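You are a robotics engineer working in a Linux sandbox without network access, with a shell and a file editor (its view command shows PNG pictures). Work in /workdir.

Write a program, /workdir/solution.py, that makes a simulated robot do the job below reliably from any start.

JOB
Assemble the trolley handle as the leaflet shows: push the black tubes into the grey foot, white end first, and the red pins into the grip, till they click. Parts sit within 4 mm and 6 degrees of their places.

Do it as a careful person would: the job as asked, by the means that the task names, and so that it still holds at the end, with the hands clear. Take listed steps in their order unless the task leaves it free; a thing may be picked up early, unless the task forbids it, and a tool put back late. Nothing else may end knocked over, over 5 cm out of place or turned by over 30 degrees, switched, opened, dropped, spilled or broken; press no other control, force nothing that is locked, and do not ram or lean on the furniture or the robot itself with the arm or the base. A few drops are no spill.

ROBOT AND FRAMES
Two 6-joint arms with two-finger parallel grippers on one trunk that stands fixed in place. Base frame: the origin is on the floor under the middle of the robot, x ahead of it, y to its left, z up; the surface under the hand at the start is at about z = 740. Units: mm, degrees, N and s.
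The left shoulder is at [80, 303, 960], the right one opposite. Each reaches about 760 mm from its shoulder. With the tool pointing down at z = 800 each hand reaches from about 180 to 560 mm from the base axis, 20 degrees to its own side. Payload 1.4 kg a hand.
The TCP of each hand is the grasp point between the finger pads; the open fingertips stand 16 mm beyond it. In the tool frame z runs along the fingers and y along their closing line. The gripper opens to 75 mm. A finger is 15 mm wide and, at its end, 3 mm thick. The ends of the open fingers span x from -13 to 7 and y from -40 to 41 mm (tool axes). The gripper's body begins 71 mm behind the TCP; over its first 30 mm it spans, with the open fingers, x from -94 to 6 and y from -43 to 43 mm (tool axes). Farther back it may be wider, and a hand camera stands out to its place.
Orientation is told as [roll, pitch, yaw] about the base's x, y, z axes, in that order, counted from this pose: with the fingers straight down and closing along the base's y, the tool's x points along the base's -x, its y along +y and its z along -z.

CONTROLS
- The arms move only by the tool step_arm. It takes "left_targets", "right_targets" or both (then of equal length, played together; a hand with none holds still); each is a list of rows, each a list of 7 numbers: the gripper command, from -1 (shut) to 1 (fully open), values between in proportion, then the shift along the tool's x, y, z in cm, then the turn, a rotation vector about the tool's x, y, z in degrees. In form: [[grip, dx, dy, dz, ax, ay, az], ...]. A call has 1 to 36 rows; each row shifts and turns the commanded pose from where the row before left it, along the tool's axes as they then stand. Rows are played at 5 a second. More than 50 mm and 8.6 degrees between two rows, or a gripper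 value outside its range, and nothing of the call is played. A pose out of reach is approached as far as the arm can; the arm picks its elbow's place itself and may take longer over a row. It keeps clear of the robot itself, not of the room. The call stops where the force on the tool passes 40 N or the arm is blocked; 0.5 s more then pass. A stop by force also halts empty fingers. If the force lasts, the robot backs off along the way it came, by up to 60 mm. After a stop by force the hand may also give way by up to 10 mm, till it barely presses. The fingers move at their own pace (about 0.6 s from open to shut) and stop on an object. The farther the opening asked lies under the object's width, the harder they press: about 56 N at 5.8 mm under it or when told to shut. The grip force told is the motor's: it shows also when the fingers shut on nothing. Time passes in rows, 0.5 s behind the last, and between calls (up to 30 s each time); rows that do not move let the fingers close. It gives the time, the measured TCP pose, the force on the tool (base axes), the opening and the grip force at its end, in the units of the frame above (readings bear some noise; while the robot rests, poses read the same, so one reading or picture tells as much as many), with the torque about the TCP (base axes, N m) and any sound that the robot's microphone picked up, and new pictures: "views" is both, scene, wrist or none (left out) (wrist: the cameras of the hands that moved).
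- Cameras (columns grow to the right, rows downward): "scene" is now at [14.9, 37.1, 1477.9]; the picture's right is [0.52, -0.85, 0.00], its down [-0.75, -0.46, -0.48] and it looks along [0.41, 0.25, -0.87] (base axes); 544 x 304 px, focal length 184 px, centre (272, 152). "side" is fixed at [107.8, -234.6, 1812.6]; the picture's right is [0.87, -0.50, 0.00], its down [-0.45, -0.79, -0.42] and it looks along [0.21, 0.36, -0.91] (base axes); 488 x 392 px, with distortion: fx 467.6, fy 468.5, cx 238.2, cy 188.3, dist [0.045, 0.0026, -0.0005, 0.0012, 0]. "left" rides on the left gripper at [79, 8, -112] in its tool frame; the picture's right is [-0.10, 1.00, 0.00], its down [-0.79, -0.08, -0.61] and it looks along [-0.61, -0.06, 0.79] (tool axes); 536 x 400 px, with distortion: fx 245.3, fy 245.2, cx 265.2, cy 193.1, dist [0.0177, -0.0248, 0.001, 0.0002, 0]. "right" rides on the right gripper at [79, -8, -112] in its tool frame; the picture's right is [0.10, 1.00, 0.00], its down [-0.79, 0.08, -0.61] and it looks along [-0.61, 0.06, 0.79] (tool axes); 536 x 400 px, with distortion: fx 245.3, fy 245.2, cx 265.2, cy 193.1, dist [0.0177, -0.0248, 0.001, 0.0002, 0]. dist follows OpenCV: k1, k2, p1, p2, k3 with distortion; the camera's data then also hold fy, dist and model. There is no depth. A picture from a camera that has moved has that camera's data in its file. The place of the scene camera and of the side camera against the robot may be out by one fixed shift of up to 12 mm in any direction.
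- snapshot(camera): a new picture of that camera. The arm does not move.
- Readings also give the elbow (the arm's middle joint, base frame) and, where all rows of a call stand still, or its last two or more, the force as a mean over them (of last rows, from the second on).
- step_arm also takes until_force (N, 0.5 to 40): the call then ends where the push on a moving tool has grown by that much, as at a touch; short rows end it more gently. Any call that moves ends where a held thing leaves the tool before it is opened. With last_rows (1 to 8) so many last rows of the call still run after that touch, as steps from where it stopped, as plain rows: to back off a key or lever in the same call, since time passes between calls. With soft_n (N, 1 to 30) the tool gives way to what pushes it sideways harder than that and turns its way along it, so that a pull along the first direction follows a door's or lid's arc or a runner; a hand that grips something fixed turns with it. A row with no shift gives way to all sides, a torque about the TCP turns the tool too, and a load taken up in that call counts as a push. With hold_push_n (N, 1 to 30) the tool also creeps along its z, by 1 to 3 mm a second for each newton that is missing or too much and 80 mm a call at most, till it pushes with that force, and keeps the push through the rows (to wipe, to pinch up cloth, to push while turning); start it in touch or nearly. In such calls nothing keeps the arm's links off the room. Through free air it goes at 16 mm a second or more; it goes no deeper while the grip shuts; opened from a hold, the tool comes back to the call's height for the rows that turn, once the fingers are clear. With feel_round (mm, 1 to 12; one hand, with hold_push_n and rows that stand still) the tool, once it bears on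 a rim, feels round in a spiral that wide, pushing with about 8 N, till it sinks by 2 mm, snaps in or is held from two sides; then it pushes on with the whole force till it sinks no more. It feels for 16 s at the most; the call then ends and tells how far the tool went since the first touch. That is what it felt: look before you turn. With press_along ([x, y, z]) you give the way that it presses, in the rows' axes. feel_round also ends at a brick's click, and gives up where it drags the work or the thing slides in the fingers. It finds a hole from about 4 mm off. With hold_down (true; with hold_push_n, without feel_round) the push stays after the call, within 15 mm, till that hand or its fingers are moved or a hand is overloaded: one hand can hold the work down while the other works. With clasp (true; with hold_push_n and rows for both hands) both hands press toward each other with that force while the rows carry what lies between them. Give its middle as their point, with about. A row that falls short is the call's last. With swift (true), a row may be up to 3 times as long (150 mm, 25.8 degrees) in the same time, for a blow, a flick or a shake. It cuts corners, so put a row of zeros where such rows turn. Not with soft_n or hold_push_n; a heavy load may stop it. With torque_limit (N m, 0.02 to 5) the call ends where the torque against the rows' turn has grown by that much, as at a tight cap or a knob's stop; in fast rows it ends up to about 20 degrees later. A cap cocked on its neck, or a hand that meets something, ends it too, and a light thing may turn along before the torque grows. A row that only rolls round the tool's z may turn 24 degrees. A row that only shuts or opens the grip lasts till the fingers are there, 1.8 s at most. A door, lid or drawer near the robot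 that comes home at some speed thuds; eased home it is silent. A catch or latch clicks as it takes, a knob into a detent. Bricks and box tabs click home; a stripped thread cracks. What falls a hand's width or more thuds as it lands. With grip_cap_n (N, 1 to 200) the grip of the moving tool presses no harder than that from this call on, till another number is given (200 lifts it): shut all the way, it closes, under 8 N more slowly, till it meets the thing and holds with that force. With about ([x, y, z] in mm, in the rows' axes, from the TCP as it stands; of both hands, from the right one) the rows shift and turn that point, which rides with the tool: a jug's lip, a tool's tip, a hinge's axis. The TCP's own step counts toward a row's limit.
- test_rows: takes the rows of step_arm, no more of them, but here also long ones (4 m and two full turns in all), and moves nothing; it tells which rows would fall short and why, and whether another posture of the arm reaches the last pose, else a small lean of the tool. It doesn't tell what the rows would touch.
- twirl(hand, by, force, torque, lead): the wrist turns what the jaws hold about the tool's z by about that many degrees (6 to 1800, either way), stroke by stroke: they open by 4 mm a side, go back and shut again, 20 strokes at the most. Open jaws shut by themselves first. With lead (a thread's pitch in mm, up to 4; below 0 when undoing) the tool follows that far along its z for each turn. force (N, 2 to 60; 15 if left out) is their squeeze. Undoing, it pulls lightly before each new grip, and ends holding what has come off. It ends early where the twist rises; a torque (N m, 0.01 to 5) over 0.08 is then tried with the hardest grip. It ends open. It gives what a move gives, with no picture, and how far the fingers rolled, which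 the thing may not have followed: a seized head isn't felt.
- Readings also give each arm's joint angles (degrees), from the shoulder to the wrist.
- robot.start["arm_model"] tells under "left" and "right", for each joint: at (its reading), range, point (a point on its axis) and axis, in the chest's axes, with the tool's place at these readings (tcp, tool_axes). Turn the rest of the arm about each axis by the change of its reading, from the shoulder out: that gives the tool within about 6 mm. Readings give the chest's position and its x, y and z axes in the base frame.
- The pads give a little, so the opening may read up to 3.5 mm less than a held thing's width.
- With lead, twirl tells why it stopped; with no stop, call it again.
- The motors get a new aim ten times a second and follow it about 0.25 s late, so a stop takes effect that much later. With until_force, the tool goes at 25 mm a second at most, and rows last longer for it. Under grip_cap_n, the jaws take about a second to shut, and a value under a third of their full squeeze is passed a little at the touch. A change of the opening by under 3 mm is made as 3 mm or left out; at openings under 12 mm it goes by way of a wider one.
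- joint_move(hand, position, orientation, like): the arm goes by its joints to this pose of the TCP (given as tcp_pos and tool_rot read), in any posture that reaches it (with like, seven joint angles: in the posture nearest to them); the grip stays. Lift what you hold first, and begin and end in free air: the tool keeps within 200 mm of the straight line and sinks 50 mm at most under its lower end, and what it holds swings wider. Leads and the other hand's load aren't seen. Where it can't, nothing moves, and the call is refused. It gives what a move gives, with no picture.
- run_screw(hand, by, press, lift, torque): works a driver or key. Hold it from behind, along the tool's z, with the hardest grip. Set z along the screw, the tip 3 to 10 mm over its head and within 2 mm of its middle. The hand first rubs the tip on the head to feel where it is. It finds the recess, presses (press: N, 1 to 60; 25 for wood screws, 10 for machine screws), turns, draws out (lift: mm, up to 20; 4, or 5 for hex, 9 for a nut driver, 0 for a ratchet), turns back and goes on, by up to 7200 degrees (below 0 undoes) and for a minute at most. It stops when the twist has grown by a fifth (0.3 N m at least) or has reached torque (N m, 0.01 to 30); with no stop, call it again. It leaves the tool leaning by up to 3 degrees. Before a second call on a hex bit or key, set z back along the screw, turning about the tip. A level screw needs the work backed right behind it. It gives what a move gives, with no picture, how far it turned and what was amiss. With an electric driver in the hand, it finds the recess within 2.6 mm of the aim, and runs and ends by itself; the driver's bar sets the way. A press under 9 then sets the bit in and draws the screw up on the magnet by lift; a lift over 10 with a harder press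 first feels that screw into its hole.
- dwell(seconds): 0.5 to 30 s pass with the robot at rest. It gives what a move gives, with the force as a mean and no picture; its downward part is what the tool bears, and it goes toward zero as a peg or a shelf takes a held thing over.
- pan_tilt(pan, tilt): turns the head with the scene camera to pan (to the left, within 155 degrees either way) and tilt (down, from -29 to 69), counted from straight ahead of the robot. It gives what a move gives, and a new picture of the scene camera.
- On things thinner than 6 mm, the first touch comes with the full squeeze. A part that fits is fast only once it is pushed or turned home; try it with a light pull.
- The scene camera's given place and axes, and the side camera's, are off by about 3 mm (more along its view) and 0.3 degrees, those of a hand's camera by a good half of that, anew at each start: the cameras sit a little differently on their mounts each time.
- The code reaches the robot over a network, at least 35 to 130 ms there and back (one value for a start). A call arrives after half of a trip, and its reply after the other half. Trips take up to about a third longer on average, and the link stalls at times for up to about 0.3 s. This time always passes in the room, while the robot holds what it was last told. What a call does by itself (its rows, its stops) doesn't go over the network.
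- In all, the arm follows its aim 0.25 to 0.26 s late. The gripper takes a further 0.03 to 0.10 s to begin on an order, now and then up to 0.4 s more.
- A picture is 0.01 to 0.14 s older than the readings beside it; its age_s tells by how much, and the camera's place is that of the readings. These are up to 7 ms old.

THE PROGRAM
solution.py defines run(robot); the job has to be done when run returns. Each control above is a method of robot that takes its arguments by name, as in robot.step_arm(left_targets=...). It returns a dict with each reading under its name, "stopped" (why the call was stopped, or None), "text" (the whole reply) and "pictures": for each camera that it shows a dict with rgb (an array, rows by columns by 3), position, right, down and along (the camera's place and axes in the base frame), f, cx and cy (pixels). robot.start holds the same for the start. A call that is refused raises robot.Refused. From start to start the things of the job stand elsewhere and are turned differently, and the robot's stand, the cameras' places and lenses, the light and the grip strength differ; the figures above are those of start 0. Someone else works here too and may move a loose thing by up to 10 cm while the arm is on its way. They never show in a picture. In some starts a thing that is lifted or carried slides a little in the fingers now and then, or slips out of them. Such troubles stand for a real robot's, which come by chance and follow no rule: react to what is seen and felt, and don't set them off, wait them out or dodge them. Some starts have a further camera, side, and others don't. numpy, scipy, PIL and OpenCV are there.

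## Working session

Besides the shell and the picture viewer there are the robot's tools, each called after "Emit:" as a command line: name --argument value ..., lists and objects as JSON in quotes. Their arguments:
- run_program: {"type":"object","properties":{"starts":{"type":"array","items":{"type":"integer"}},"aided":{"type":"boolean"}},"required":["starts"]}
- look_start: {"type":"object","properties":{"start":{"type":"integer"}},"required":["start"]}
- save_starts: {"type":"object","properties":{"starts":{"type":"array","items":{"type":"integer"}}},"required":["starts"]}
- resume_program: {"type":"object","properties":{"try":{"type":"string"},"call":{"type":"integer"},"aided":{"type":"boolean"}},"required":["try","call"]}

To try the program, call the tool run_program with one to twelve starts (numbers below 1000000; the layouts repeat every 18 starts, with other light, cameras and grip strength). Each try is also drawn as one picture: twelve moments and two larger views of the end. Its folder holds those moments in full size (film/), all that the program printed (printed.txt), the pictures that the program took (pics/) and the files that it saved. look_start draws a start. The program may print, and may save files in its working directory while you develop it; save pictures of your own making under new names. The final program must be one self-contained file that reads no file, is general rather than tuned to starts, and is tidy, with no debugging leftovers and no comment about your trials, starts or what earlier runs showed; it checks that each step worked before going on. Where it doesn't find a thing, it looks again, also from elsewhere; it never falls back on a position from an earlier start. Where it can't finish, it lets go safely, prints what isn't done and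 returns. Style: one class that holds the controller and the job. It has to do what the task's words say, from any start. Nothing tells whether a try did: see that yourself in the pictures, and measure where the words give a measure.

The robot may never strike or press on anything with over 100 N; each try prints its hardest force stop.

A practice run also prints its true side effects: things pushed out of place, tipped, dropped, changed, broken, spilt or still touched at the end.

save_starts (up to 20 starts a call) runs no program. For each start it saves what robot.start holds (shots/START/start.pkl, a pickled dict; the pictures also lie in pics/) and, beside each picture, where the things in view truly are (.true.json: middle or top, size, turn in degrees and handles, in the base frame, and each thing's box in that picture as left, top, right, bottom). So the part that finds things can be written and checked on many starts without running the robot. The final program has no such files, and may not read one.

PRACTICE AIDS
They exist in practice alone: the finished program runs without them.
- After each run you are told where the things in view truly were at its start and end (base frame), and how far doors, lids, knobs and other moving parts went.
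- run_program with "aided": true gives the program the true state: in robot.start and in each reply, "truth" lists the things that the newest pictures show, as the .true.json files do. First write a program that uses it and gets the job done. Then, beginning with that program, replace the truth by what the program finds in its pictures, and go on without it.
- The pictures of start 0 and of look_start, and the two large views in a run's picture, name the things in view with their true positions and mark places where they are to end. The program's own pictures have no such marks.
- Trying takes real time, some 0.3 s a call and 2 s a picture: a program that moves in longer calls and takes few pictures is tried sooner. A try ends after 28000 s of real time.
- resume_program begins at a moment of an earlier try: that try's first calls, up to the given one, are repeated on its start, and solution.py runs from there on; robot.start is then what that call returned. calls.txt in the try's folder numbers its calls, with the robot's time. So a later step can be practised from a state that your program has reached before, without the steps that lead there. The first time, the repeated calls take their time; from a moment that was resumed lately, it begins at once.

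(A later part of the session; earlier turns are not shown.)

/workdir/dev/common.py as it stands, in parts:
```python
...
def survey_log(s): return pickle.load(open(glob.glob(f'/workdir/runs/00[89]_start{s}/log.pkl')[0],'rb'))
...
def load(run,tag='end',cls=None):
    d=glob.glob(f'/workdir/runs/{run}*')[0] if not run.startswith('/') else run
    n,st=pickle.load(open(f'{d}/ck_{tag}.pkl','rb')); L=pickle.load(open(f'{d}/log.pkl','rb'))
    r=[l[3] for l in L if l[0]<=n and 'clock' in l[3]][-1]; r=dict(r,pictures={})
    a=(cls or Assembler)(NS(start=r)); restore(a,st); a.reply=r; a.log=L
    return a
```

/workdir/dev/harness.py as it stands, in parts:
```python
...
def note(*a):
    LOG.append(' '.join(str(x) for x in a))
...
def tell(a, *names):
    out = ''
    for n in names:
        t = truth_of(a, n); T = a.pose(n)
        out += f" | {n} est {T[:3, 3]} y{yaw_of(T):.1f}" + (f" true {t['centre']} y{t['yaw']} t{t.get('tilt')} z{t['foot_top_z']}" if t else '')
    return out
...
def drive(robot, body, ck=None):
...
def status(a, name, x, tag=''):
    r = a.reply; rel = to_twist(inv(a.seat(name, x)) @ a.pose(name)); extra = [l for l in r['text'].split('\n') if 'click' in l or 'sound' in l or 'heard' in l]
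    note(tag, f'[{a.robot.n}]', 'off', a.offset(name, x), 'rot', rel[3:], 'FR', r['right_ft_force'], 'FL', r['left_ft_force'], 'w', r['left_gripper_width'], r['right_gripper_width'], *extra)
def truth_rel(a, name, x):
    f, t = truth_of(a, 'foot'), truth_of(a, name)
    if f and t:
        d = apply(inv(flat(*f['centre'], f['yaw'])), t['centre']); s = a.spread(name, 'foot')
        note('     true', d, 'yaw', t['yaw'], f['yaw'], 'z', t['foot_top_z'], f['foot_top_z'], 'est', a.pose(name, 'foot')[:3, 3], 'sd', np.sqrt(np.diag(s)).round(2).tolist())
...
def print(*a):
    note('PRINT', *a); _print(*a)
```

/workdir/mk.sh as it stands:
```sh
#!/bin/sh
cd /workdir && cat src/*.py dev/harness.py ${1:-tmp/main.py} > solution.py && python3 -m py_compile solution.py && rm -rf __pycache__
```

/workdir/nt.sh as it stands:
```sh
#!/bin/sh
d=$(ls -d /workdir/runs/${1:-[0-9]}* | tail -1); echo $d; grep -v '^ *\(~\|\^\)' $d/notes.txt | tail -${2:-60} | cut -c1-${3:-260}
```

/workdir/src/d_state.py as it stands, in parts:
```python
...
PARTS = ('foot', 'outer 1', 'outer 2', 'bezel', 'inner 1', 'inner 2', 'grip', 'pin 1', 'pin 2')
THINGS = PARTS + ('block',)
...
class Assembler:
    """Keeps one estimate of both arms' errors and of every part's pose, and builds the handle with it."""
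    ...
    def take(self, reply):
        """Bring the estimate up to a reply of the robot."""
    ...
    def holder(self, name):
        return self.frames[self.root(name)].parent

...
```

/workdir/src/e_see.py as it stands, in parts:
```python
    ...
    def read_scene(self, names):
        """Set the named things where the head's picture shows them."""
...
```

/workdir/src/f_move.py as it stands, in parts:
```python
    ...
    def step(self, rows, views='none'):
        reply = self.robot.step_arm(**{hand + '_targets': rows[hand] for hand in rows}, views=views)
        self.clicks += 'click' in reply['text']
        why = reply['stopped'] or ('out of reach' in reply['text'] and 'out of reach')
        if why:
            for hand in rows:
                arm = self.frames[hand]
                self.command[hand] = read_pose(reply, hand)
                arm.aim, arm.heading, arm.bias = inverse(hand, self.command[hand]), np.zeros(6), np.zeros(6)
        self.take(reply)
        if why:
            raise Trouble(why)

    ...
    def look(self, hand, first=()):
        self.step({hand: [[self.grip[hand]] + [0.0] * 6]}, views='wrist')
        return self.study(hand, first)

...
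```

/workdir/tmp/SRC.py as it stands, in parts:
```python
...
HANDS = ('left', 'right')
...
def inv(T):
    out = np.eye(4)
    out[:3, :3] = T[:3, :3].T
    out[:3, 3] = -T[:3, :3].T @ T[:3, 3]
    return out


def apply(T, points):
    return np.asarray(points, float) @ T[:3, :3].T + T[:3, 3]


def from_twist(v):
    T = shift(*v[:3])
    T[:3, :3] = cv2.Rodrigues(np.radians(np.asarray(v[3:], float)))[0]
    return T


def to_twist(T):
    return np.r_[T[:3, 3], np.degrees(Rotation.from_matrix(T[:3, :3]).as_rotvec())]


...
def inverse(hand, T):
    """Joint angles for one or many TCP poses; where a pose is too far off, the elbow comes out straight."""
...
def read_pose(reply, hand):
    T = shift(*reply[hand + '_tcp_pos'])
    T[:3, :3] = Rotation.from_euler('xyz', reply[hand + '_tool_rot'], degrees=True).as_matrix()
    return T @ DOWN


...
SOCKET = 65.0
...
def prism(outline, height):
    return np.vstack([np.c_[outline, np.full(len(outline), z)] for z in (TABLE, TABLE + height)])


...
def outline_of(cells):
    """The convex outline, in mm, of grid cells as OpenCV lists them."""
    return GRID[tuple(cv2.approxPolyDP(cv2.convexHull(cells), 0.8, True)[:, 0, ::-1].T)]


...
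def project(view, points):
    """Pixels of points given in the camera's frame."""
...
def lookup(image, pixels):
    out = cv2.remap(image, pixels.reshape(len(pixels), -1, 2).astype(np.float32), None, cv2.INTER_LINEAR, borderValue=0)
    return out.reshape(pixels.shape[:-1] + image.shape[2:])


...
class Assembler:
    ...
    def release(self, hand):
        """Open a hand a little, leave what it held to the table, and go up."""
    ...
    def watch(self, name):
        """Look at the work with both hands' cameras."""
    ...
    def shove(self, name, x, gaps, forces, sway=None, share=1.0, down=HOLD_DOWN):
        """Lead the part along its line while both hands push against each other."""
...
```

```bash
cd /workdir; for s in 0 2 3 5; do sed -n '/CK aimed/,$p' runs/021_start$s/notes.txt | cut -c1-200; echo; done
```

```text
CK aimed call 122 t 201.3
 [123] off [ -1.6 -20.   -0.4] rot [ 0.1  0.5 -0.3] FR [-0.4, -1.2, -0.1] FL [0.6, -0.1, 11.5] w 35.4 25.5
 [124] off [ -0.3 -19.9   0.3] rot [ 0.1  0.2 -0.3] FR [-0.8, -0.6, -0.2] FL [0.8, 0.5, 11.7] w 35.4 25.5
     true [ -66.1 -124.7    0. ] yaw 5.0 5.0 z [744.0, 763.0] [740.0, 766.0] est [ -65.9 -124.9    0. ] sd [0.34, 0.41, 0.34, 0.17, 0.24, 0.14]
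 [125] off [ 0.4 -1.2  0.9] rot [0.3 0.1 0.1] FR [0.7, -4.8, 0.8] FL [-0.1, 1.3, 12.0] w 35.4 25.5
 [129] off [ 0.9 -1.5  0.1] rot [ 0.3 -0.2 -0. ] FR [0.7, -2.2, -1.8] FL [-3.4, 2.2, 26.9] w 35.4 25.5
     true [ -65.6 -107.7    0. ] yaw 5.0 5.0 z [744.0, 763.0] [740.0, 766.0] est [ -65.1 -106.5    0.1] sd [0.34, 0.52, 0.35, 0.18, 0.24, 0.15]
CK in call 130 t 213.1
3.5 [131] off [-0.3 -1.6  1.3] rot [ 0.2  0.2 -0.1] FR [1.0, -3.7, -2.0] FL [2.1, 0.2, 24.4] w 35.4 25.5
5.0 [132] off [-0.1 -1.4  1. ] rot [ 0.2  0.1 -0.1] FR [0.8, -5.1, 0.2] FL [-0.5, 3.3, 23.7] w 35.4 25.5
6.5 [133] off [-0.2 -1.6  0.5] rot [0.1 0.1 0. ] FR [-0.9, -7.7, -1.6] FL [-1.1, 3.0, 23.1] w 35.4 25.5
8.0 [134] off [ 0.  -1.7  0.8] rot [0.1 0.2 0.1] FR [0.0, -9.2, -2.6] FL [1.3, 3.5, 24.0] w 35.4 25.5
9.5 [135] off [ 0.2 -1.9  0.3] rot [ 0.2  0.1 -0. ] FR [-0.3, -10.7, -0.9] FL [-1.9, 4.9, 24.0] w 35.4 25.5
11.0 [136] off [ 0.2 -2.1  0.4] rot [ 0.1  0.2 -0.1] FR [0.3, -10.9, -2.5] FL [-3.7, 6.8, 23.4] w 35.4 25.5
12.5 [137] off [ 0.1 -2.1  0.5] rot [ 0.2  0.3 -0.1] FR [1.9, -12.1, -1.8] FL [-0.7, 5.9, 22.9] w 35.4 25.5
14.0 [138] off [ 0.3 -2.2  0.4] rot [ 0.1  0.3 -0.1] FR [1.3, -13.3, -2.4] FL [-2.8, 8.2, 23.4] w 35.4 25.5
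     true [ -63.7 -108.8    0. ] yaw 5.0 4.0 z [744.0, 763.0] [740.0, 766.0] est [ -64.9 -107.3    0.2] sd [0.34, 0.81, 0.37, 0.19, 0.26, 0.16]
 | foot est [419.4 210.1 753. ] y4.3 true [421.0, 204.0, 753.0] y4.0 t90 z[740.0, 766.0]
15.5 [140] off [ 0.9 -2.3  0.6] rot [-0.   0.1  0.1] FR [1.3, -14.3, -1.6] FL [-2.9, 9.3, 23.7] w 35.4 25.5
17.0 [141] off [ 0.7 -2.6  0.7] rot [0.1 0.2 0.1] FR [2.8, -16.7, -1.2] FL [1.0, 9.4, 23.1] w 35.4 25.5
18.5 [142] off [ 0.7 -1.6  1.2] rot [ 0.1  0.3 -0.2] FR [2.2, -16.1, -3.3] FL [-2.6, 12.3, 24.7] w 35.4 25.5 heard: snap
20.0 [143] off [ 0.6 -1.5  1.1] rot [ 0.2  0.2 -0.5] FR [3.1, -18.4, -1.4] FL [-1.3, 13.7, 22.8] w 35.4 25.5
     true [ -65.6 -106.7    0. ] yaw 4.0 4.0 z [744.0, 762.0] [740.0, 766.0] est [ -65.4 -106.1    0.3] sd [0.33, 0.94, 0.35, 0.19, 0.25, 0.16]
 | foot est [420.1 212.5 753. ] y3.7 true [422.0, 205.0, 753.0] y4.0 t90 z[740.0, 766.0]
21.5 [145] off [ 0.  -1.2  0.9] rot [ 0.3  0.1 -0.3] FR [1.1, -20.3, -2.8] FL [-1.6, 14.0, 23.7] w 35.4 25.5
23.0 [146] off [ 0.1 -1.3  1.1] rot [ 0.3  0.1 -0.2] FR [0.3, -22.0, -1.7] FL [-2.4, 15.2, 22.0] w 35.4 25.5
PRINT EXC Trouble('stopped in row 3 (right hand): the arm was blocked; the commanded pose is now the measured one') drive:1603 > body:1643 > shove:1524 > follow:1049 > send:1022 > step:1035
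cpu 26
CK end call 147 t 234.9

CK aimed call 131 t 211.2
 [132] off [  0.1 -18.8  -0.6] rot [-0.1 -0.  -0. ] FR [-0.8, -1.8, -0.2] FL [0.5, -0.3, 10.9] w 35.3 25.3
 [133] off [  0.8 -19.   -0.9] rot [-0.1  0.1 -0.1] FR [-1.6, -1.5, -0.1] FL [0.6, -0.6, 11.0] w 35.3 25.3
     true [ -66.6 -122.9    0. ] yaw -5.0 -4.0 z [743.0, 762.0] [740.0, 766.0] est [ -64.4 -124.    -0.6] sd [0.48, 0.48, 0.37, 0.18, 0.29, 0.19]
 [134] off [ 0.  -2.   0.7] rot [-0.1  0.2 -0. ] FR [-2.8, -6.6, 1.5] FL [0.3, 1.4, 10.6] w 35.3 25.3
 [138] off [-0.1 -2.3 -0. ] rot [-0.1  0.1 -0.1] FR [0.1, -2.7, 0.5] FL [-2.5, 0.8, 27.6] w 35.3 25.3
     true [ -66.6 -107.9    1. ] yaw -5.0 -4.0 z [744.0, 764.0] [740.0, 766.0] est [ -64.8 -107.5    1. ] sd [0.37, 0.53, 0.35, 0.18, 0.28, 0.17]
CK in call 139 t 223.2
3.5 [140] off [ 0.5 -2.5 -0.3] rot [-0.3  0.1 -0.2] FR [1.0, -4.7, -0.4] FL [-0.4, -0.1, 25.5] w 35.3 25.3
5.0 [141] off [ 0.7 -2.5 -0.7] rot [-0.4 -0.  -0.1] FR [-1.1, -5.4, -0.7] FL [-0.9, 1.3, 26.2] w 35.3 25.3
6.5 [142] off [ 1.5 -2.6 -0.7] rot [-0.4  0.1 -0.3] FR [-0.1, -7.9, 0.1] FL [-2.0, 2.4, 24.9] w 35.3 25.3
8.0 [143] off [ 1.5 -2.9 -1. ] rot [-0.3  0.1 -0.1] FR [-1.5, -7.8, 0.4] FL [-1.4, 3.2, 26.4] w 35.3 25.3
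9.5 [144] off [ 2.4 -3.2 -0.9] rot [-0.4  0.  -0.4] FR [-1.0, -8.6, 0.2] FL [-0.9, 4.6, 27.1] w 35.3 25.3
PRINT EXC Trouble('stopped in row 3 (right hand): the arm was blocked; the commanded pose is now the measured one') drive:1603 > body:1643 > shove:1524 > follow:1049 > send:1022 > step:1035
cpu 22
CK end call 145 t 231.6

CK aimed call 92 t 147.6
 [93] off [ -0.3 -18.3   0.4] rot [0.  0.1 0. ] FR [-1.2, -1.6, 0.0] FL [-0.7, 0.2, 11.2] w 35.3 25.4
 [94] off [  0.  -18.2   0.4] rot [ 0. -0.  0.] FR [-0.7, -1.6, 0.2] FL [-1.1, 0.7, 11.2] w 35.3 25.4
     true [ -64.3 -124.4    0. ] yaw -6.0 -6.0 z [744.0, 763.0] [740.0, 766.0] est [ -65.  -123.2    0.3] sd [0.35, 0.4, 0.34, 0.17, 0.23, 0.15]
 [95] off [ 0.1 -2.2  1.6] rot [0.2 0.1 0. ] FR [-1.9, -6.1, 0.6] FL [0.4, 2.3, 11.3] w 35.3 25.4
 [99] off [ 0.5 -2.   1.3] rot [ 0.1  0.1 -0.1] FR [-2.0, -3.1, -0.6] FL [-3.2, 1.9, 25.6] w 35.5 25.4
     true [ -64.  -108.3    1. ] yaw -6.0 -6.0 z [744.0, 764.0] [740.0, 766.0] est [ -65.  -107.2    1.3] sd [0.34, 0.54, 0.35, 0.18, 0.23, 0.16]
CK in call 100 t 159.7
3.5 [101] off [-0.2 -2.5  1. ] rot [-0.2 -0.1 -0. ] FR [-2.4, -5.8, 0.9] FL [-3.5, 1.9, 25.7] w 35.5 25.4
5.0 [102] off [-0.2 -3.   0.8] rot [-0.4 -0.  -0.1] FR [-2.5, -7.4, 0.5] FL [-2.4, 2.2, 26.2] w 35.5 25.4
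6.5 [103] off [-0.4 -3.   0.4] rot [-0.4  0.   0. ] FR [-3.4, -9.5, 0.7] FL [-2.6, 2.0, 26.9] w 35.3 25.4
8.0 [104] off [-0.6 -3.4  0.4] rot [-0.6  0.  -0.1] FR [-1.1, -10.2, 0.3] FL [-1.5, 3.3, 25.9] w 35.5 25.4
9.5 [105] off [-0.6 -3.9 -0. ] rot [-0.7  0.2  0.1] FR [-2.7, -11.0, 1.4] FL [-0.5, 3.9, 25.2] w 35.5 25.4
11.0 [106] off [-0.6 -3.9 -0.2] rot [-0.3  0.1  0.1] FR [-4.5, -13.5, 0.9] FL [0.5, 4.2, 26.5] w 35.5 25.4
12.5 [107] off [-0.2 -4.1 -0.6] rot [-0.5  0.1 -0.2] FR [-2.3, -14.8, 1.4] FL [1.0, 6.4, 25.0] w 35.5 25.4
14.0 [108] off [-0.7 -4.6 -0.7] rot [-0.5  0.3 -0.1] FR [-3.1, -14.5, 1.3] FL [1.2, 6.9, 25.7] w 35.5 25.4
     true [ -65.1 -107.4    0. ] yaw -6.0 -6.0 z [743.0, 762.0] [740.0, 766.0] est [ -65.2 -107.7    0.3] sd [0.34, 0.67, 0.34, 0.2, 0.22, 0.16]
 | foot est [494.3 240.3 752.9] y-6.0 true [491.0, 240.0, 753.0] y-6.0 t90 z[740.0, 766.0]
PRINT EXC Trouble('stopped in row 3 (right hand): the arm was blocked; the commanded pose is now the measured one') drive:1603 > body:1643 > shove:1524 > follow:1049 > send:1022 > step:1035
cpu 20
CK end call 110 t 173.2
```

```bash
cd /workdir && cat > tmp/t1.py <<'EOF'
exec(open('dev/common.py').read())
for d in sys.argv[1:]:
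    L=pickle.load(open(f'runs/{d}/log.pkl','rb'))
    cmd={h:read_pose(L[0][3],h) for h in HANDS}
    print(d); prev=None
    for n,name,kw,r in L[1:]:
        if name!='step_arm': continue
        hist={}
        for h in HANDS:
            for row in kw.get(h+'_targets',[]):
                cmd[h]=cmd[h]@from_twist(np.r_[np.array(row[1:4])*10,row[4:]]); hist.setdefault(h,[]).append(cmd[h])
        bad=r['stopped'] or 'out of reach' in r['text']
        if n>=L[-1][0]-2:
            for h in ['right']:
                M=read_pose(prev if bad else r,h); e=to_twist(inv(M)@cmd[h])
                print(n,h,'BAD' if bad else '','lead',cmd[h][:3,3]-M[:3,3],np.linalg.norm(e[:3]).round(0),np.linalg.norm(e[3:]).round(1),'jl',inverse(h,cmd[h])-inverse(h,M),'q',inverse(h,M),'F',r[h+'_ft_force'],r[h+'_torque'],'dt',round(r['clock']-last,1))
        if bad:
            for h in hist: cmd[h]=read_pose(r,h)
        last=r['clock']; prev=r
    print([l for l in r['text'].split('\n')][-3:])
EOF
python3 tmp/t1.py 021_start0 021_start2 021_start3 020_start1 020_start2 020_start4; cat runs/021_start2/printed.txt | tail -5; ls runs/021_start2
```

```text
021_start0
145 right  lead [ -2.1 104.1  82.9] 133.0 29.3 jl [  5.1  -2.3  -4.2 -14.8 -16.1  -0.9] q [ 36.3  39.6 108.   10.   56.2 -48.4] F [1.1, -20.3, -2.8] [-0.2, -0.2, -0.19] dt 1.9
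146 right  lead [ -4.7 109.6  87. ] 140.0 31.1 jl [  5.5  -2.2  -4.3 -16.1 -17.2  -0.8] q [ 36.3  39.7 107.9  10.1  56.  -48.5] F [0.3, -22.0, -1.7] [-0.22, -0.19, -0.3] dt 1.1
147 right BAD lead [ -7.1 115.4  91.2] 147.0 32.9 jl [  5.9  -2.   -4.6 -17.1 -18.4  -0.7] q [ 36.3  39.7 107.9  10.1  56.  -48.5] F [0.0, -0.1, -1.2] [-0.14, -0.09, -0.02] dt 1.7
['head pan, tilt: [0.0, 58.1]', 'stops so far: 1', 'stopped in row 3 (right hand): the arm was blocked; the commanded pose is now the measured one']
021_start2
143 right  lead [ 8.  48.8 38.6] 63.0 13.1 jl [ 1.8 -0.6 -1.9 -9.1 -5.2  0.2] q [ 42.8  38.3 111.5  -5.9  63.7 -34.1] F [-1.5, -7.8, 0.4] [-0.2, 0.02, -0.06] dt 1.1
144 right  lead [ 9.  57.  49.1] 76.0 15.6 jl [  2.1  -1.   -2.4 -10.3  -6.1   0.2] q [ 42.9  38.3 111.7  -6.3  63.7 -33.8] F [-1.0, -8.6, 0.2] [-0.28, 0.02, -0.04] dt 1.2
145 right BAD lead [ 9.3 64.8 56.4] 86.0 18.0 jl [  2.4  -1.   -2.6 -12.1  -7.    0.1] q [ 42.9  38.3 111.7  -6.3  63.7 -33.8] F [0.6, -0.3, -1.2] [-0.12, 0.05, -0.04] dt 1.7
['head pan, tilt: [0.0, 58.0]', 'stops so far: 1', 'stopped in row 3 (right hand): the arm was blocked; the commanded pose is now the measured one']
021_start3
108 right  lead [11.6 83.2 66.3] 107.0 22.1 jl [  3.3  -0.9  -3.6 -14.6  -8.9   0.1] q [ 40.   45.5  97.3   6.4  62.8 -37.3] F [-3.1, -14.5, 1.3] [-0.19, -0.01, -0.02] dt 1.2
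109 right  lead [11.6 83.2 66.3] 107.0 22.1 jl [  3.3  -0.9  -3.6 -14.6  -8.9   0.1] q [ 40.   45.5  97.3   6.4  62.8 -37.3] F [-2.9, -15.6, 0.4] [-0.19, -0.01, 0.05] dt 0.8
110 right BAD lead [10.4 89.8 74.8] 117.0 23.8 jl [  3.7  -1.3  -4.1 -14.9  -9.6  -0.1] q [ 40.   45.5  97.3   6.4  62.8 -37.3] F [0.6, -0.1, -0.8] [-0.34, 0.0, -0.04] dt 2.3
['head pan, tilt: [0.1, 58.0]', 'stops so far: 1', 'stopped in row 3 (right hand): the arm was blocked; the commanded pose is now the measured one']
020_start1
221 right  lead [10.8 52.5 35.1] 64.0 13.0 jl [ 1.2 -0.3 -2.3 -9.7 -3.3 -0.1] q [ 54.7  52.3  79.7  18.5  76.7 -19. ] F [-3.3, -10.4, 0.4] [-0.11, -0.02, -0.06] dt 2.2
222 right  lead [12.4 71.4 53.7] 90.0 18.0 jl [  1.7  -0.8  -3.  -13.3  -4.5   0. ] q [ 54.7  52.3  79.8  18.1  76.7 -19. ] F [-2.5, -13.9, -0.7] [-0.05, -0.04, -0.03] dt 1.5
223 right BAD lead [14.3 95.7 80.6] 126.0 25.2 jl [  2.4  -1.3  -3.8 -18.8  -6.2   0.3] q [ 54.7  52.3  79.8  18.1  76.7 -19. ] F [-0.9, -3.7, 6.2] [-0.27, 0.05, -0.12] dt 2.1
['head pan, tilt: [0.0, 58.0]', 'stops so far: 1', 'stopped in row 5 (right hand): the arm was blocked; the commanded pose is now the measured one']
020_start2
184 right  lead [ 4.6 31.9 18.7] 37.0 7.6 jl [ 1.3 -0.4 -1.  -5.3 -2.6 -0.2] q [ 46.3  43.1  97.5  11.   69.7 -32.6] F [-2.2, -6.2, 0.9] [-0.05, 0.03, -0.02] dt 0.8
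185 right  lead [ 9.3 52.  35.3] 64.0 13.1 jl [ 1.8 -0.8 -1.6 -9.2 -4.6 -0.2] q [ 46.4  43.1  97.6  10.7  69.7 -32.5] F [-2.7, -9.7, -0.1] [-0.07, -0.04, 0.0] dt 2.1
186 right BAD lead [11.1 71.1 51.6] 89.0 18.3 jl [  2.4  -1.2  -2.2 -13.1  -6.4  -0. ] q [ 46.4  43.1  97.6  10.7  69.7 -32.5] F [0.0, -0.6, -0.7] [-0.12, 0.0, 0.02] dt 2.1
['head pan, tilt: [0.0, 58.0]', 'stops so far: 3', 'stopped in row 5 (right hand): the arm was blocked; the commanded pose is now the measured one']
020_start4
258 right  lead [ 5.1 53.  34. ] 63.0 13.0 jl [ 1.4 -0.8 -1.6 -9.2 -4.9 -0. ] q [ 53.2  47.5  89.5  15.8  73.7 -35. ] F [-0.8, -9.6, -0.3] [-0.03, -0.02, 0.01] dt 2.3
259 right  lead [ 4.6 72.4 47. ] 86.0 17.8 jl [  2.   -0.7  -2.4 -12.8  -6.7   0.2] q [ 53.2  47.6  89.5  15.6  73.7 -35. ] F [0.2, -12.3, -0.1] [-0.07, 0.02, -0.01] dt 1.7
260 right BAD lead [ 3.3 97.7 70.7] 121.0 24.9 jl [  2.9  -1.1  -3.2 -18.   -9.2   0.2] q [ 53.2  47.6  89.5  15.6  73.7 -35. ] F [-0.9, -3.2, 4.2] [-0.02, -0.05, 0.0] dt 2.1
['head pan, tilt: [0.0, 58.0]', 'stops so far: 1', 'stopped in row 5 (right hand): the arm was blocked; the commanded pose is now the measured one']
EXC Trouble('stopped in row 3 (right hand): the arm was blocked; the commanded pose is now the measured one') drive:1603 > body:1643 > shove:1524 > follow:1049 > send:1022 > step:1035
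calls.txt
ck_aimed.pkl
ck_end.pkl
ck_foot.pkl
ck_in.pkl
ck_survey.pkl
film
film.png
log.pkl
notes.txt
pics
printed.txt
solution.py
```

```bash
cd /workdir && sed -i "s/self.clicks += 'click' in reply\['text'\]/self.clicks += 'snap' in reply['text']/" src/f_move.py && cat > tmp/main.py <<'EOF'
def body(a):
    name, x = [n for n in PARTS if a.holder(n) == 'right'][0], -SOCKET
    for F in (12, 15, 18, 21, 24, 27, 30):
        up = np.linspace(2, F, 8)
        fs = np.r_[up, F, F, F, up[::-1]]
        a.shove(name, x, [1.5] * len(fs), fs, share=0.5, down=25); status(a, name, x, F); last = F
        a.watch(name); truth_rel(a, name, x); note(tell(a, 'foot'))
        if a.clicks: break
    a.release('right'); a.look('right'); truth_rel(a, name, x)
    a.release('left'); a.look('left'); truth_rel(a, name, x)
def run(robot): drive(robot, body, '/workdir/runs/021_start2/ck_in.pkl')
EOF
./mk.sh
```

```text
(no output)
```

Emit:
resume_program --try "021_start2" --call 139 --aided true

```text
start 2: the program ran to its end; ended at 265 s after 18 calls; force stops 0; side effects: none; picture: runs/022_start2/film.png
truly, at the start (base frame, mm): handle foot middle [543.0, 220.0, 753.0], turned 22.0 degrees; guide bezel middle [651.0, 332.0, 753.0], turned 16.0 degrees; inner tube middle [343.0, -202.0, 747.0], turned 4.0 degrees; inner tube middle [511.0, -90.0, 747.0], turned -2.0 degrees; hand grip middle [594.0, -425.0, 753.0], turned 122.0 degrees; outer tube middle [320.0, 194.0, 749.0], turned -2.0 degrees; outer tube middle [409.0, 244.0, 749.0], turned 2.0 degrees; lock pin middle [571.0, -194.0, 748.0], turned -114.0 degrees; lock pin middle [452.0, -325.0, 748.0], turned 159.0 degrees; pin block middle [378.0, -415.0, 750.0], turned -90.0 degrees
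truly, at the end (base frame, mm): handle foot middle [458.0, 241.0, 753.0], turned -6.0 degrees; guide bezel middle [651.0, 332.0, 753.0], turned 16.0 degrees; inner tube middle [343.0, -202.0, 747.0], turned 4.0 degrees; inner tube middle [511.0, -90.0, 747.0], turned -2.0 degrees; hand grip middle [594.0, -425.0, 753.0], turned 122.0 degrees; outer tube middle [320.0, 194.0, 749.0], turned -2.0 degrees; outer tube middle [382.0, 141.0, 751.0], turned -6.0 degrees; lock pin middle [571.0, -194.0, 748.0], turned -114.0 degrees; lock pin middle [452.0, -325.0, 748.0], turned 159.0 degrees; leaflet middle [817.0, 43.0, 873.0], turned -103.0 degrees
```

```bash
cd /workdir; ./nt.sh
```

```text
/workdir/runs/022_start2
12 [140] off [ 0.4 -2.7  0.3] rot [-0.3  0.3 -0.3] FR [-1.3, -4.1, 0.7] FL [-0.6, -0.2, 26.7] w 35.3 25.3
     true [ -64.7 -109.1    0. ] yaw -5.0 -5.0 z [744.0, 763.0] [740.0, 766.0] est [ -64.8 -107.7    0.5] sd [0.33, 0.53, 0.34, 0.18, 0.25, 0.16]
 | foot est [467.  241.3 753.1] y-5.0 true [457.0, 238.0, 753.0] y-5.0 t90 z[740.0, 766.0]
15 [142] off [ 0.7 -2.9 -0.4] rot [-0.3  0.1 -0.1] FR [-0.6, -3.1, 1.4] FL [0.5, -0.7, 25.0] w 35.3 25.3
     true [ -64.7 -109.1    0. ] yaw -5.0 -5.0 z [744.0, 763.0] [740.0, 766.0] est [ -64.5 -108.    -0. ] sd [0.33, 0.55, 0.33, 0.18, 0.25, 0.15]
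 | foot est [467.  241.4 753. ] y-5.2 true [457.0, 238.0, 753.0] y-5.0 t90 z[740.0, 766.0]
18 [144] off [ 0.8 -2.2  1.3] rot [0.1 0.  0.5] FR [-1.6, -4.9, 0.8] FL [0.5, -0.5, 25.4] w 35.3 25.3
     true [ -65.8 -108.1    0. ] yaw -5.0 -5.0 z [744.0, 763.0] [740.0, 766.0] est [ -63.7 -107.3    0.5] sd [0.32, 0.57, 0.33, 0.18, 0.24, 0.15]
 | foot est [467.2 242.3 753. ] y-5.7 true [458.0, 239.0, 753.0] y-5.0 t90 z[740.0, 766.0]
21 [146] off [-0.2 -2.   2.6] rot [0.4 0.4 0.2] FR [-0.6, -4.4, 0.0] FL [-2.7, -0.1, 26.8] w 35.3 25.3
     true [ -65.8 -108.1    0. ] yaw -5.0 -5.0 z [744.0, 763.0] [740.0, 766.0] est [ -64.2 -107.1    0.9] sd [0.33, 0.59, 0.33, 0.18, 0.24, 0.15]
 | foot est [467.9 242.6 753. ] y-6.1 true [458.0, 240.0, 753.0] y-5.0 t90 z[740.0, 766.0]
24 [148] off [ 0.3 -0.1  2.9] rot [0.4 0.6 0.2] FR [0.9, -1.4, -1.8] FL [-1.0, 1.6, 25.9] w 35.3 25.3 heard: snap
     true [ -64.1 -107.3    1. ] yaw -6.0 -6.0 z [744.0, 764.0] [740.0, 766.0] est [ -64.5 -105.4    1.3] sd [0.33, 0.6, 0.34, 0.18, 0.24, 0.15]
 | foot est [468.2 242.9 753.1] y-6.3 true [458.0, 241.0, 753.0] y-6.0 t90 z[740.0, 766.0]
     true [ -64.1 -107.3    0. ] yaw -6.0 -6.0 z [744.0, 762.0] [740.0, 766.0] est [ -64.9 -103.7   -3.3] sd [0.43, 0.62, 0.28, 0.13, 0.22, 0.21]
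     true [ -65.1 -107.4   -2. ] yaw -6.0 -6.0 z [740.0, 763.0] [740.0, 767.0] est [ -64.5 -105.7   -3.8] sd [0.43, 0.73, 0.34, 0.14, 0.25, 0.18]
cpu 5
CK end call 157 t 264.6
```

```bash
cd /workdir && cat > tmp/t3.py <<'EOF'
exec(open('dev/common.py').read())
for s in range(18):
    L=survey_log(s)
    r=[l for l in L if 'scene' in l['pictures']][1]
    a=Assembler(NS(start=L[0])); a.take(r); a.read_scene(THINGS); view=a.views['scene']
    corners = cv2.boxPoints(cv2.minAreaRect(outline_of(cv2.findNonZero(a.table)).astype(np.float32)))
    o=[]
    for p, b in zip(corners, np.roll(corners, 1, 0)):
        out = (p + b) / 2 - corners.mean(0)
        out *= 50 / np.linalg.norm(out)
        strip = project(view, apply(inv(view.pose), prism(np.linspace(p, b, 40) + out, 0)))
        v=lookup(view.shades[..., 0], strip)/np.median(view.shades[view.mat > 0.8, 0])
        o.append((out.round(0).tolist(),np.percentile(v,[25,50,75,90]).round(2).tolist()))
    print(s,np.median(view.shades[view.mat > 0.8, 0]).round(),o,len(a.walls))
EOF
python3 tmp/t3.py
```

```text
0 149.0 [([0.0, 50.0], [0.47, 1.07, 1.13, 1.21]), ([-50.0, 0.0], [0.41, 0.48, 1.21, 1.28]), ([0.0, -50.0], [0.34, 0.7, 1.13, 1.19]), ([50.0, 0.0], [1.06, 1.19, 1.29, 1.41])] 4
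1 141.0 [([0.0, 50.0], [0.38, 1.0, 1.07, 1.12]), ([-50.0, 0.0], [0.4, 0.45, 0.54, 1.13]), ([0.0, -50.0], [0.19, 0.64, 1.05, 1.1]), ([50.0, 0.0], [0.95, 1.1, 1.21, 1.44])] 3
2 124.0 [([0.0, 50.0], [1.12, 1.14, 1.18, 1.2]), ([-50.0, 0.0], [0.19, 0.22, 0.36, 0.69]), ([0.0, -50.0], [0.4, 0.66, 1.03, 1.17]), ([50.0, 0.0], [0.83, 1.04, 1.37, 1.45])] 3
3 161.0 [([0.0, 50.0], [0.48, 1.01, 1.05, 1.09]), ([-50.0, 0.0], [0.27, 0.29, 0.5, 1.19]), ([0.0, -50.0], [0.4, 0.72, 1.02, 1.08]), ([50.0, 0.0], [1.01, 1.07, 1.47, 1.49])] 3
4 138.0 [([0.0, 50.0], [0.98, 1.09, 1.13, 1.16]), ([-50.0, 0.0], [0.2, 0.22, 0.36, 0.66]), ([0.0, -50.0], [0.33, 0.62, 1.03, 1.13]), ([50.0, 0.0], [0.84, 1.05, 1.43, 1.46])] 3
5 132.0 [([0.0, 50.0], [0.36, 0.44, 1.08, 1.14]), ([-50.0, 0.0], [0.43, 0.52, 1.28, 1.37]), ([0.0, -50.0], [0.2, 0.65, 1.09, 1.14]), ([50.0, 0.0], [1.08, 1.13, 1.32, 1.51])] 4
6 160.0 [([0.0, 50.0], [1.06, 1.08, 1.1, 1.12]), ([-50.0, 0.0], [0.18, 0.21, 0.23, 0.63]), ([0.0, -50.0], [0.43, 0.6, 0.96, 1.07]), ([50.0, 0.0], [0.9, 1.02, 1.46, 1.48])] 3
7 155.0 [([0.0, 50.0], [0.38, 0.44, 1.01, 1.07]), ([-50.0, 0.0], [0.45, 0.52, 1.26, 1.3]), ([0.0, -50.0], [0.28, 0.67, 1.05, 1.12]), ([50.0, 0.0], [0.99, 1.11, 1.3, 1.41])] 4
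8 116.0 [([0.0, 50.0], [0.63, 1.13, 1.16, 1.17]), ([-50.0, 0.0], [0.41, 0.46, 0.55, 1.28]), ([0.0, -50.0], [0.26, 0.73, 0.97, 1.07]), ([50.0, 0.0], [1.04, 1.08, 1.4, 1.55])] 3
9 133.0 [([0.0, 50.0], [0.59, 1.09, 1.14, 1.15]), ([-50.0, 0.0], [0.18, 0.21, 0.32, 0.59]), ([0.0, -50.0], [0.33, 0.62, 1.07, 1.14]), ([50.0, 0.0], [0.92, 1.01, 1.41, 1.55])] 3
10 123.0 [([-50.0, 0.0], [0.41, 0.49, 1.28, 1.36]), ([0.0, -50.0], [0.32, 0.77, 1.23, 1.31]), ([50.0, 0.0], [1.07, 1.28, 1.41, 1.52]), ([0.0, 50.0], [0.39, 0.5, 0.99, 1.07])] 4
11 151.0 [([0.0, 50.0], [0.46, 1.03, 1.06, 1.08]), ([-50.0, 0.0], [0.42, 0.46, 0.57, 1.21]), ([0.0, -50.0], [0.38, 0.73, 1.05, 1.12]), ([50.0, 0.0], [0.97, 1.12, 1.47, 1.51])] 3
12 131.0 [([0.0, 50.0], [0.7, 1.01, 1.09, 1.14]), ([-50.0, 0.0], [0.43, 0.46, 0.54, 1.17]), ([0.0, -50.0], [0.36, 0.7, 1.03, 1.11]), ([50.0, 0.0], [0.97, 1.06, 1.51, 1.52])] 3
13 148.0 [([-50.0, 0.0], [0.32, 0.38, 0.45, 0.63]), ([0.0, -50.0], [0.19, 0.53, 0.99, 1.08]), ([50.0, 0.0], [0.86, 0.99, 1.44, 1.47]), ([0.0, 50.0], [0.53, 0.93, 0.97, 0.98])] 3
14 142.0 [([0.0, 50.0], [0.42, 1.03, 1.11, 1.18]), ([-50.0, 0.0], [0.38, 0.42, 0.46, 0.77]), ([0.0, -50.0], [0.21, 0.68, 1.07, 1.12]), ([50.0, 0.0], [0.93, 1.07, 1.34, 1.41])] 3
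15 150.0 [([-0.0, 50.0], [0.38, 0.51, 1.04, 1.09]), ([-50.0, -0.0], [0.41, 0.54, 1.18, 1.28]), ([0.0, -50.0], [0.26, 0.69, 1.12, 1.14]), ([50.0, 0.0], [1.1, 1.16, 1.47, 1.55])] 4
16 122.0 [([0.0, 50.0], [1.14, 1.2, 1.26, 1.28]), ([-50.0, 0.0], [0.41, 0.44, 0.61, 1.2]), ([0.0, -50.0], [0.4, 0.7, 1.23, 1.31]), ([50.0, 0.0], [0.92, 1.16, 1.31, 1.49])] 3
17 136.0 [([-36.0, 35.0], [0.21, 0.44, 0.62, 0.74]), ([-35.0, -36.0], [0.29, 0.57, 1.16, 1.2]), ([36.0, -35.0], [0.83, 1.03, 1.19, 1.48]), ([35.0, 36.0], [1.01, 1.03, 1.06, 1.08])] 3
```

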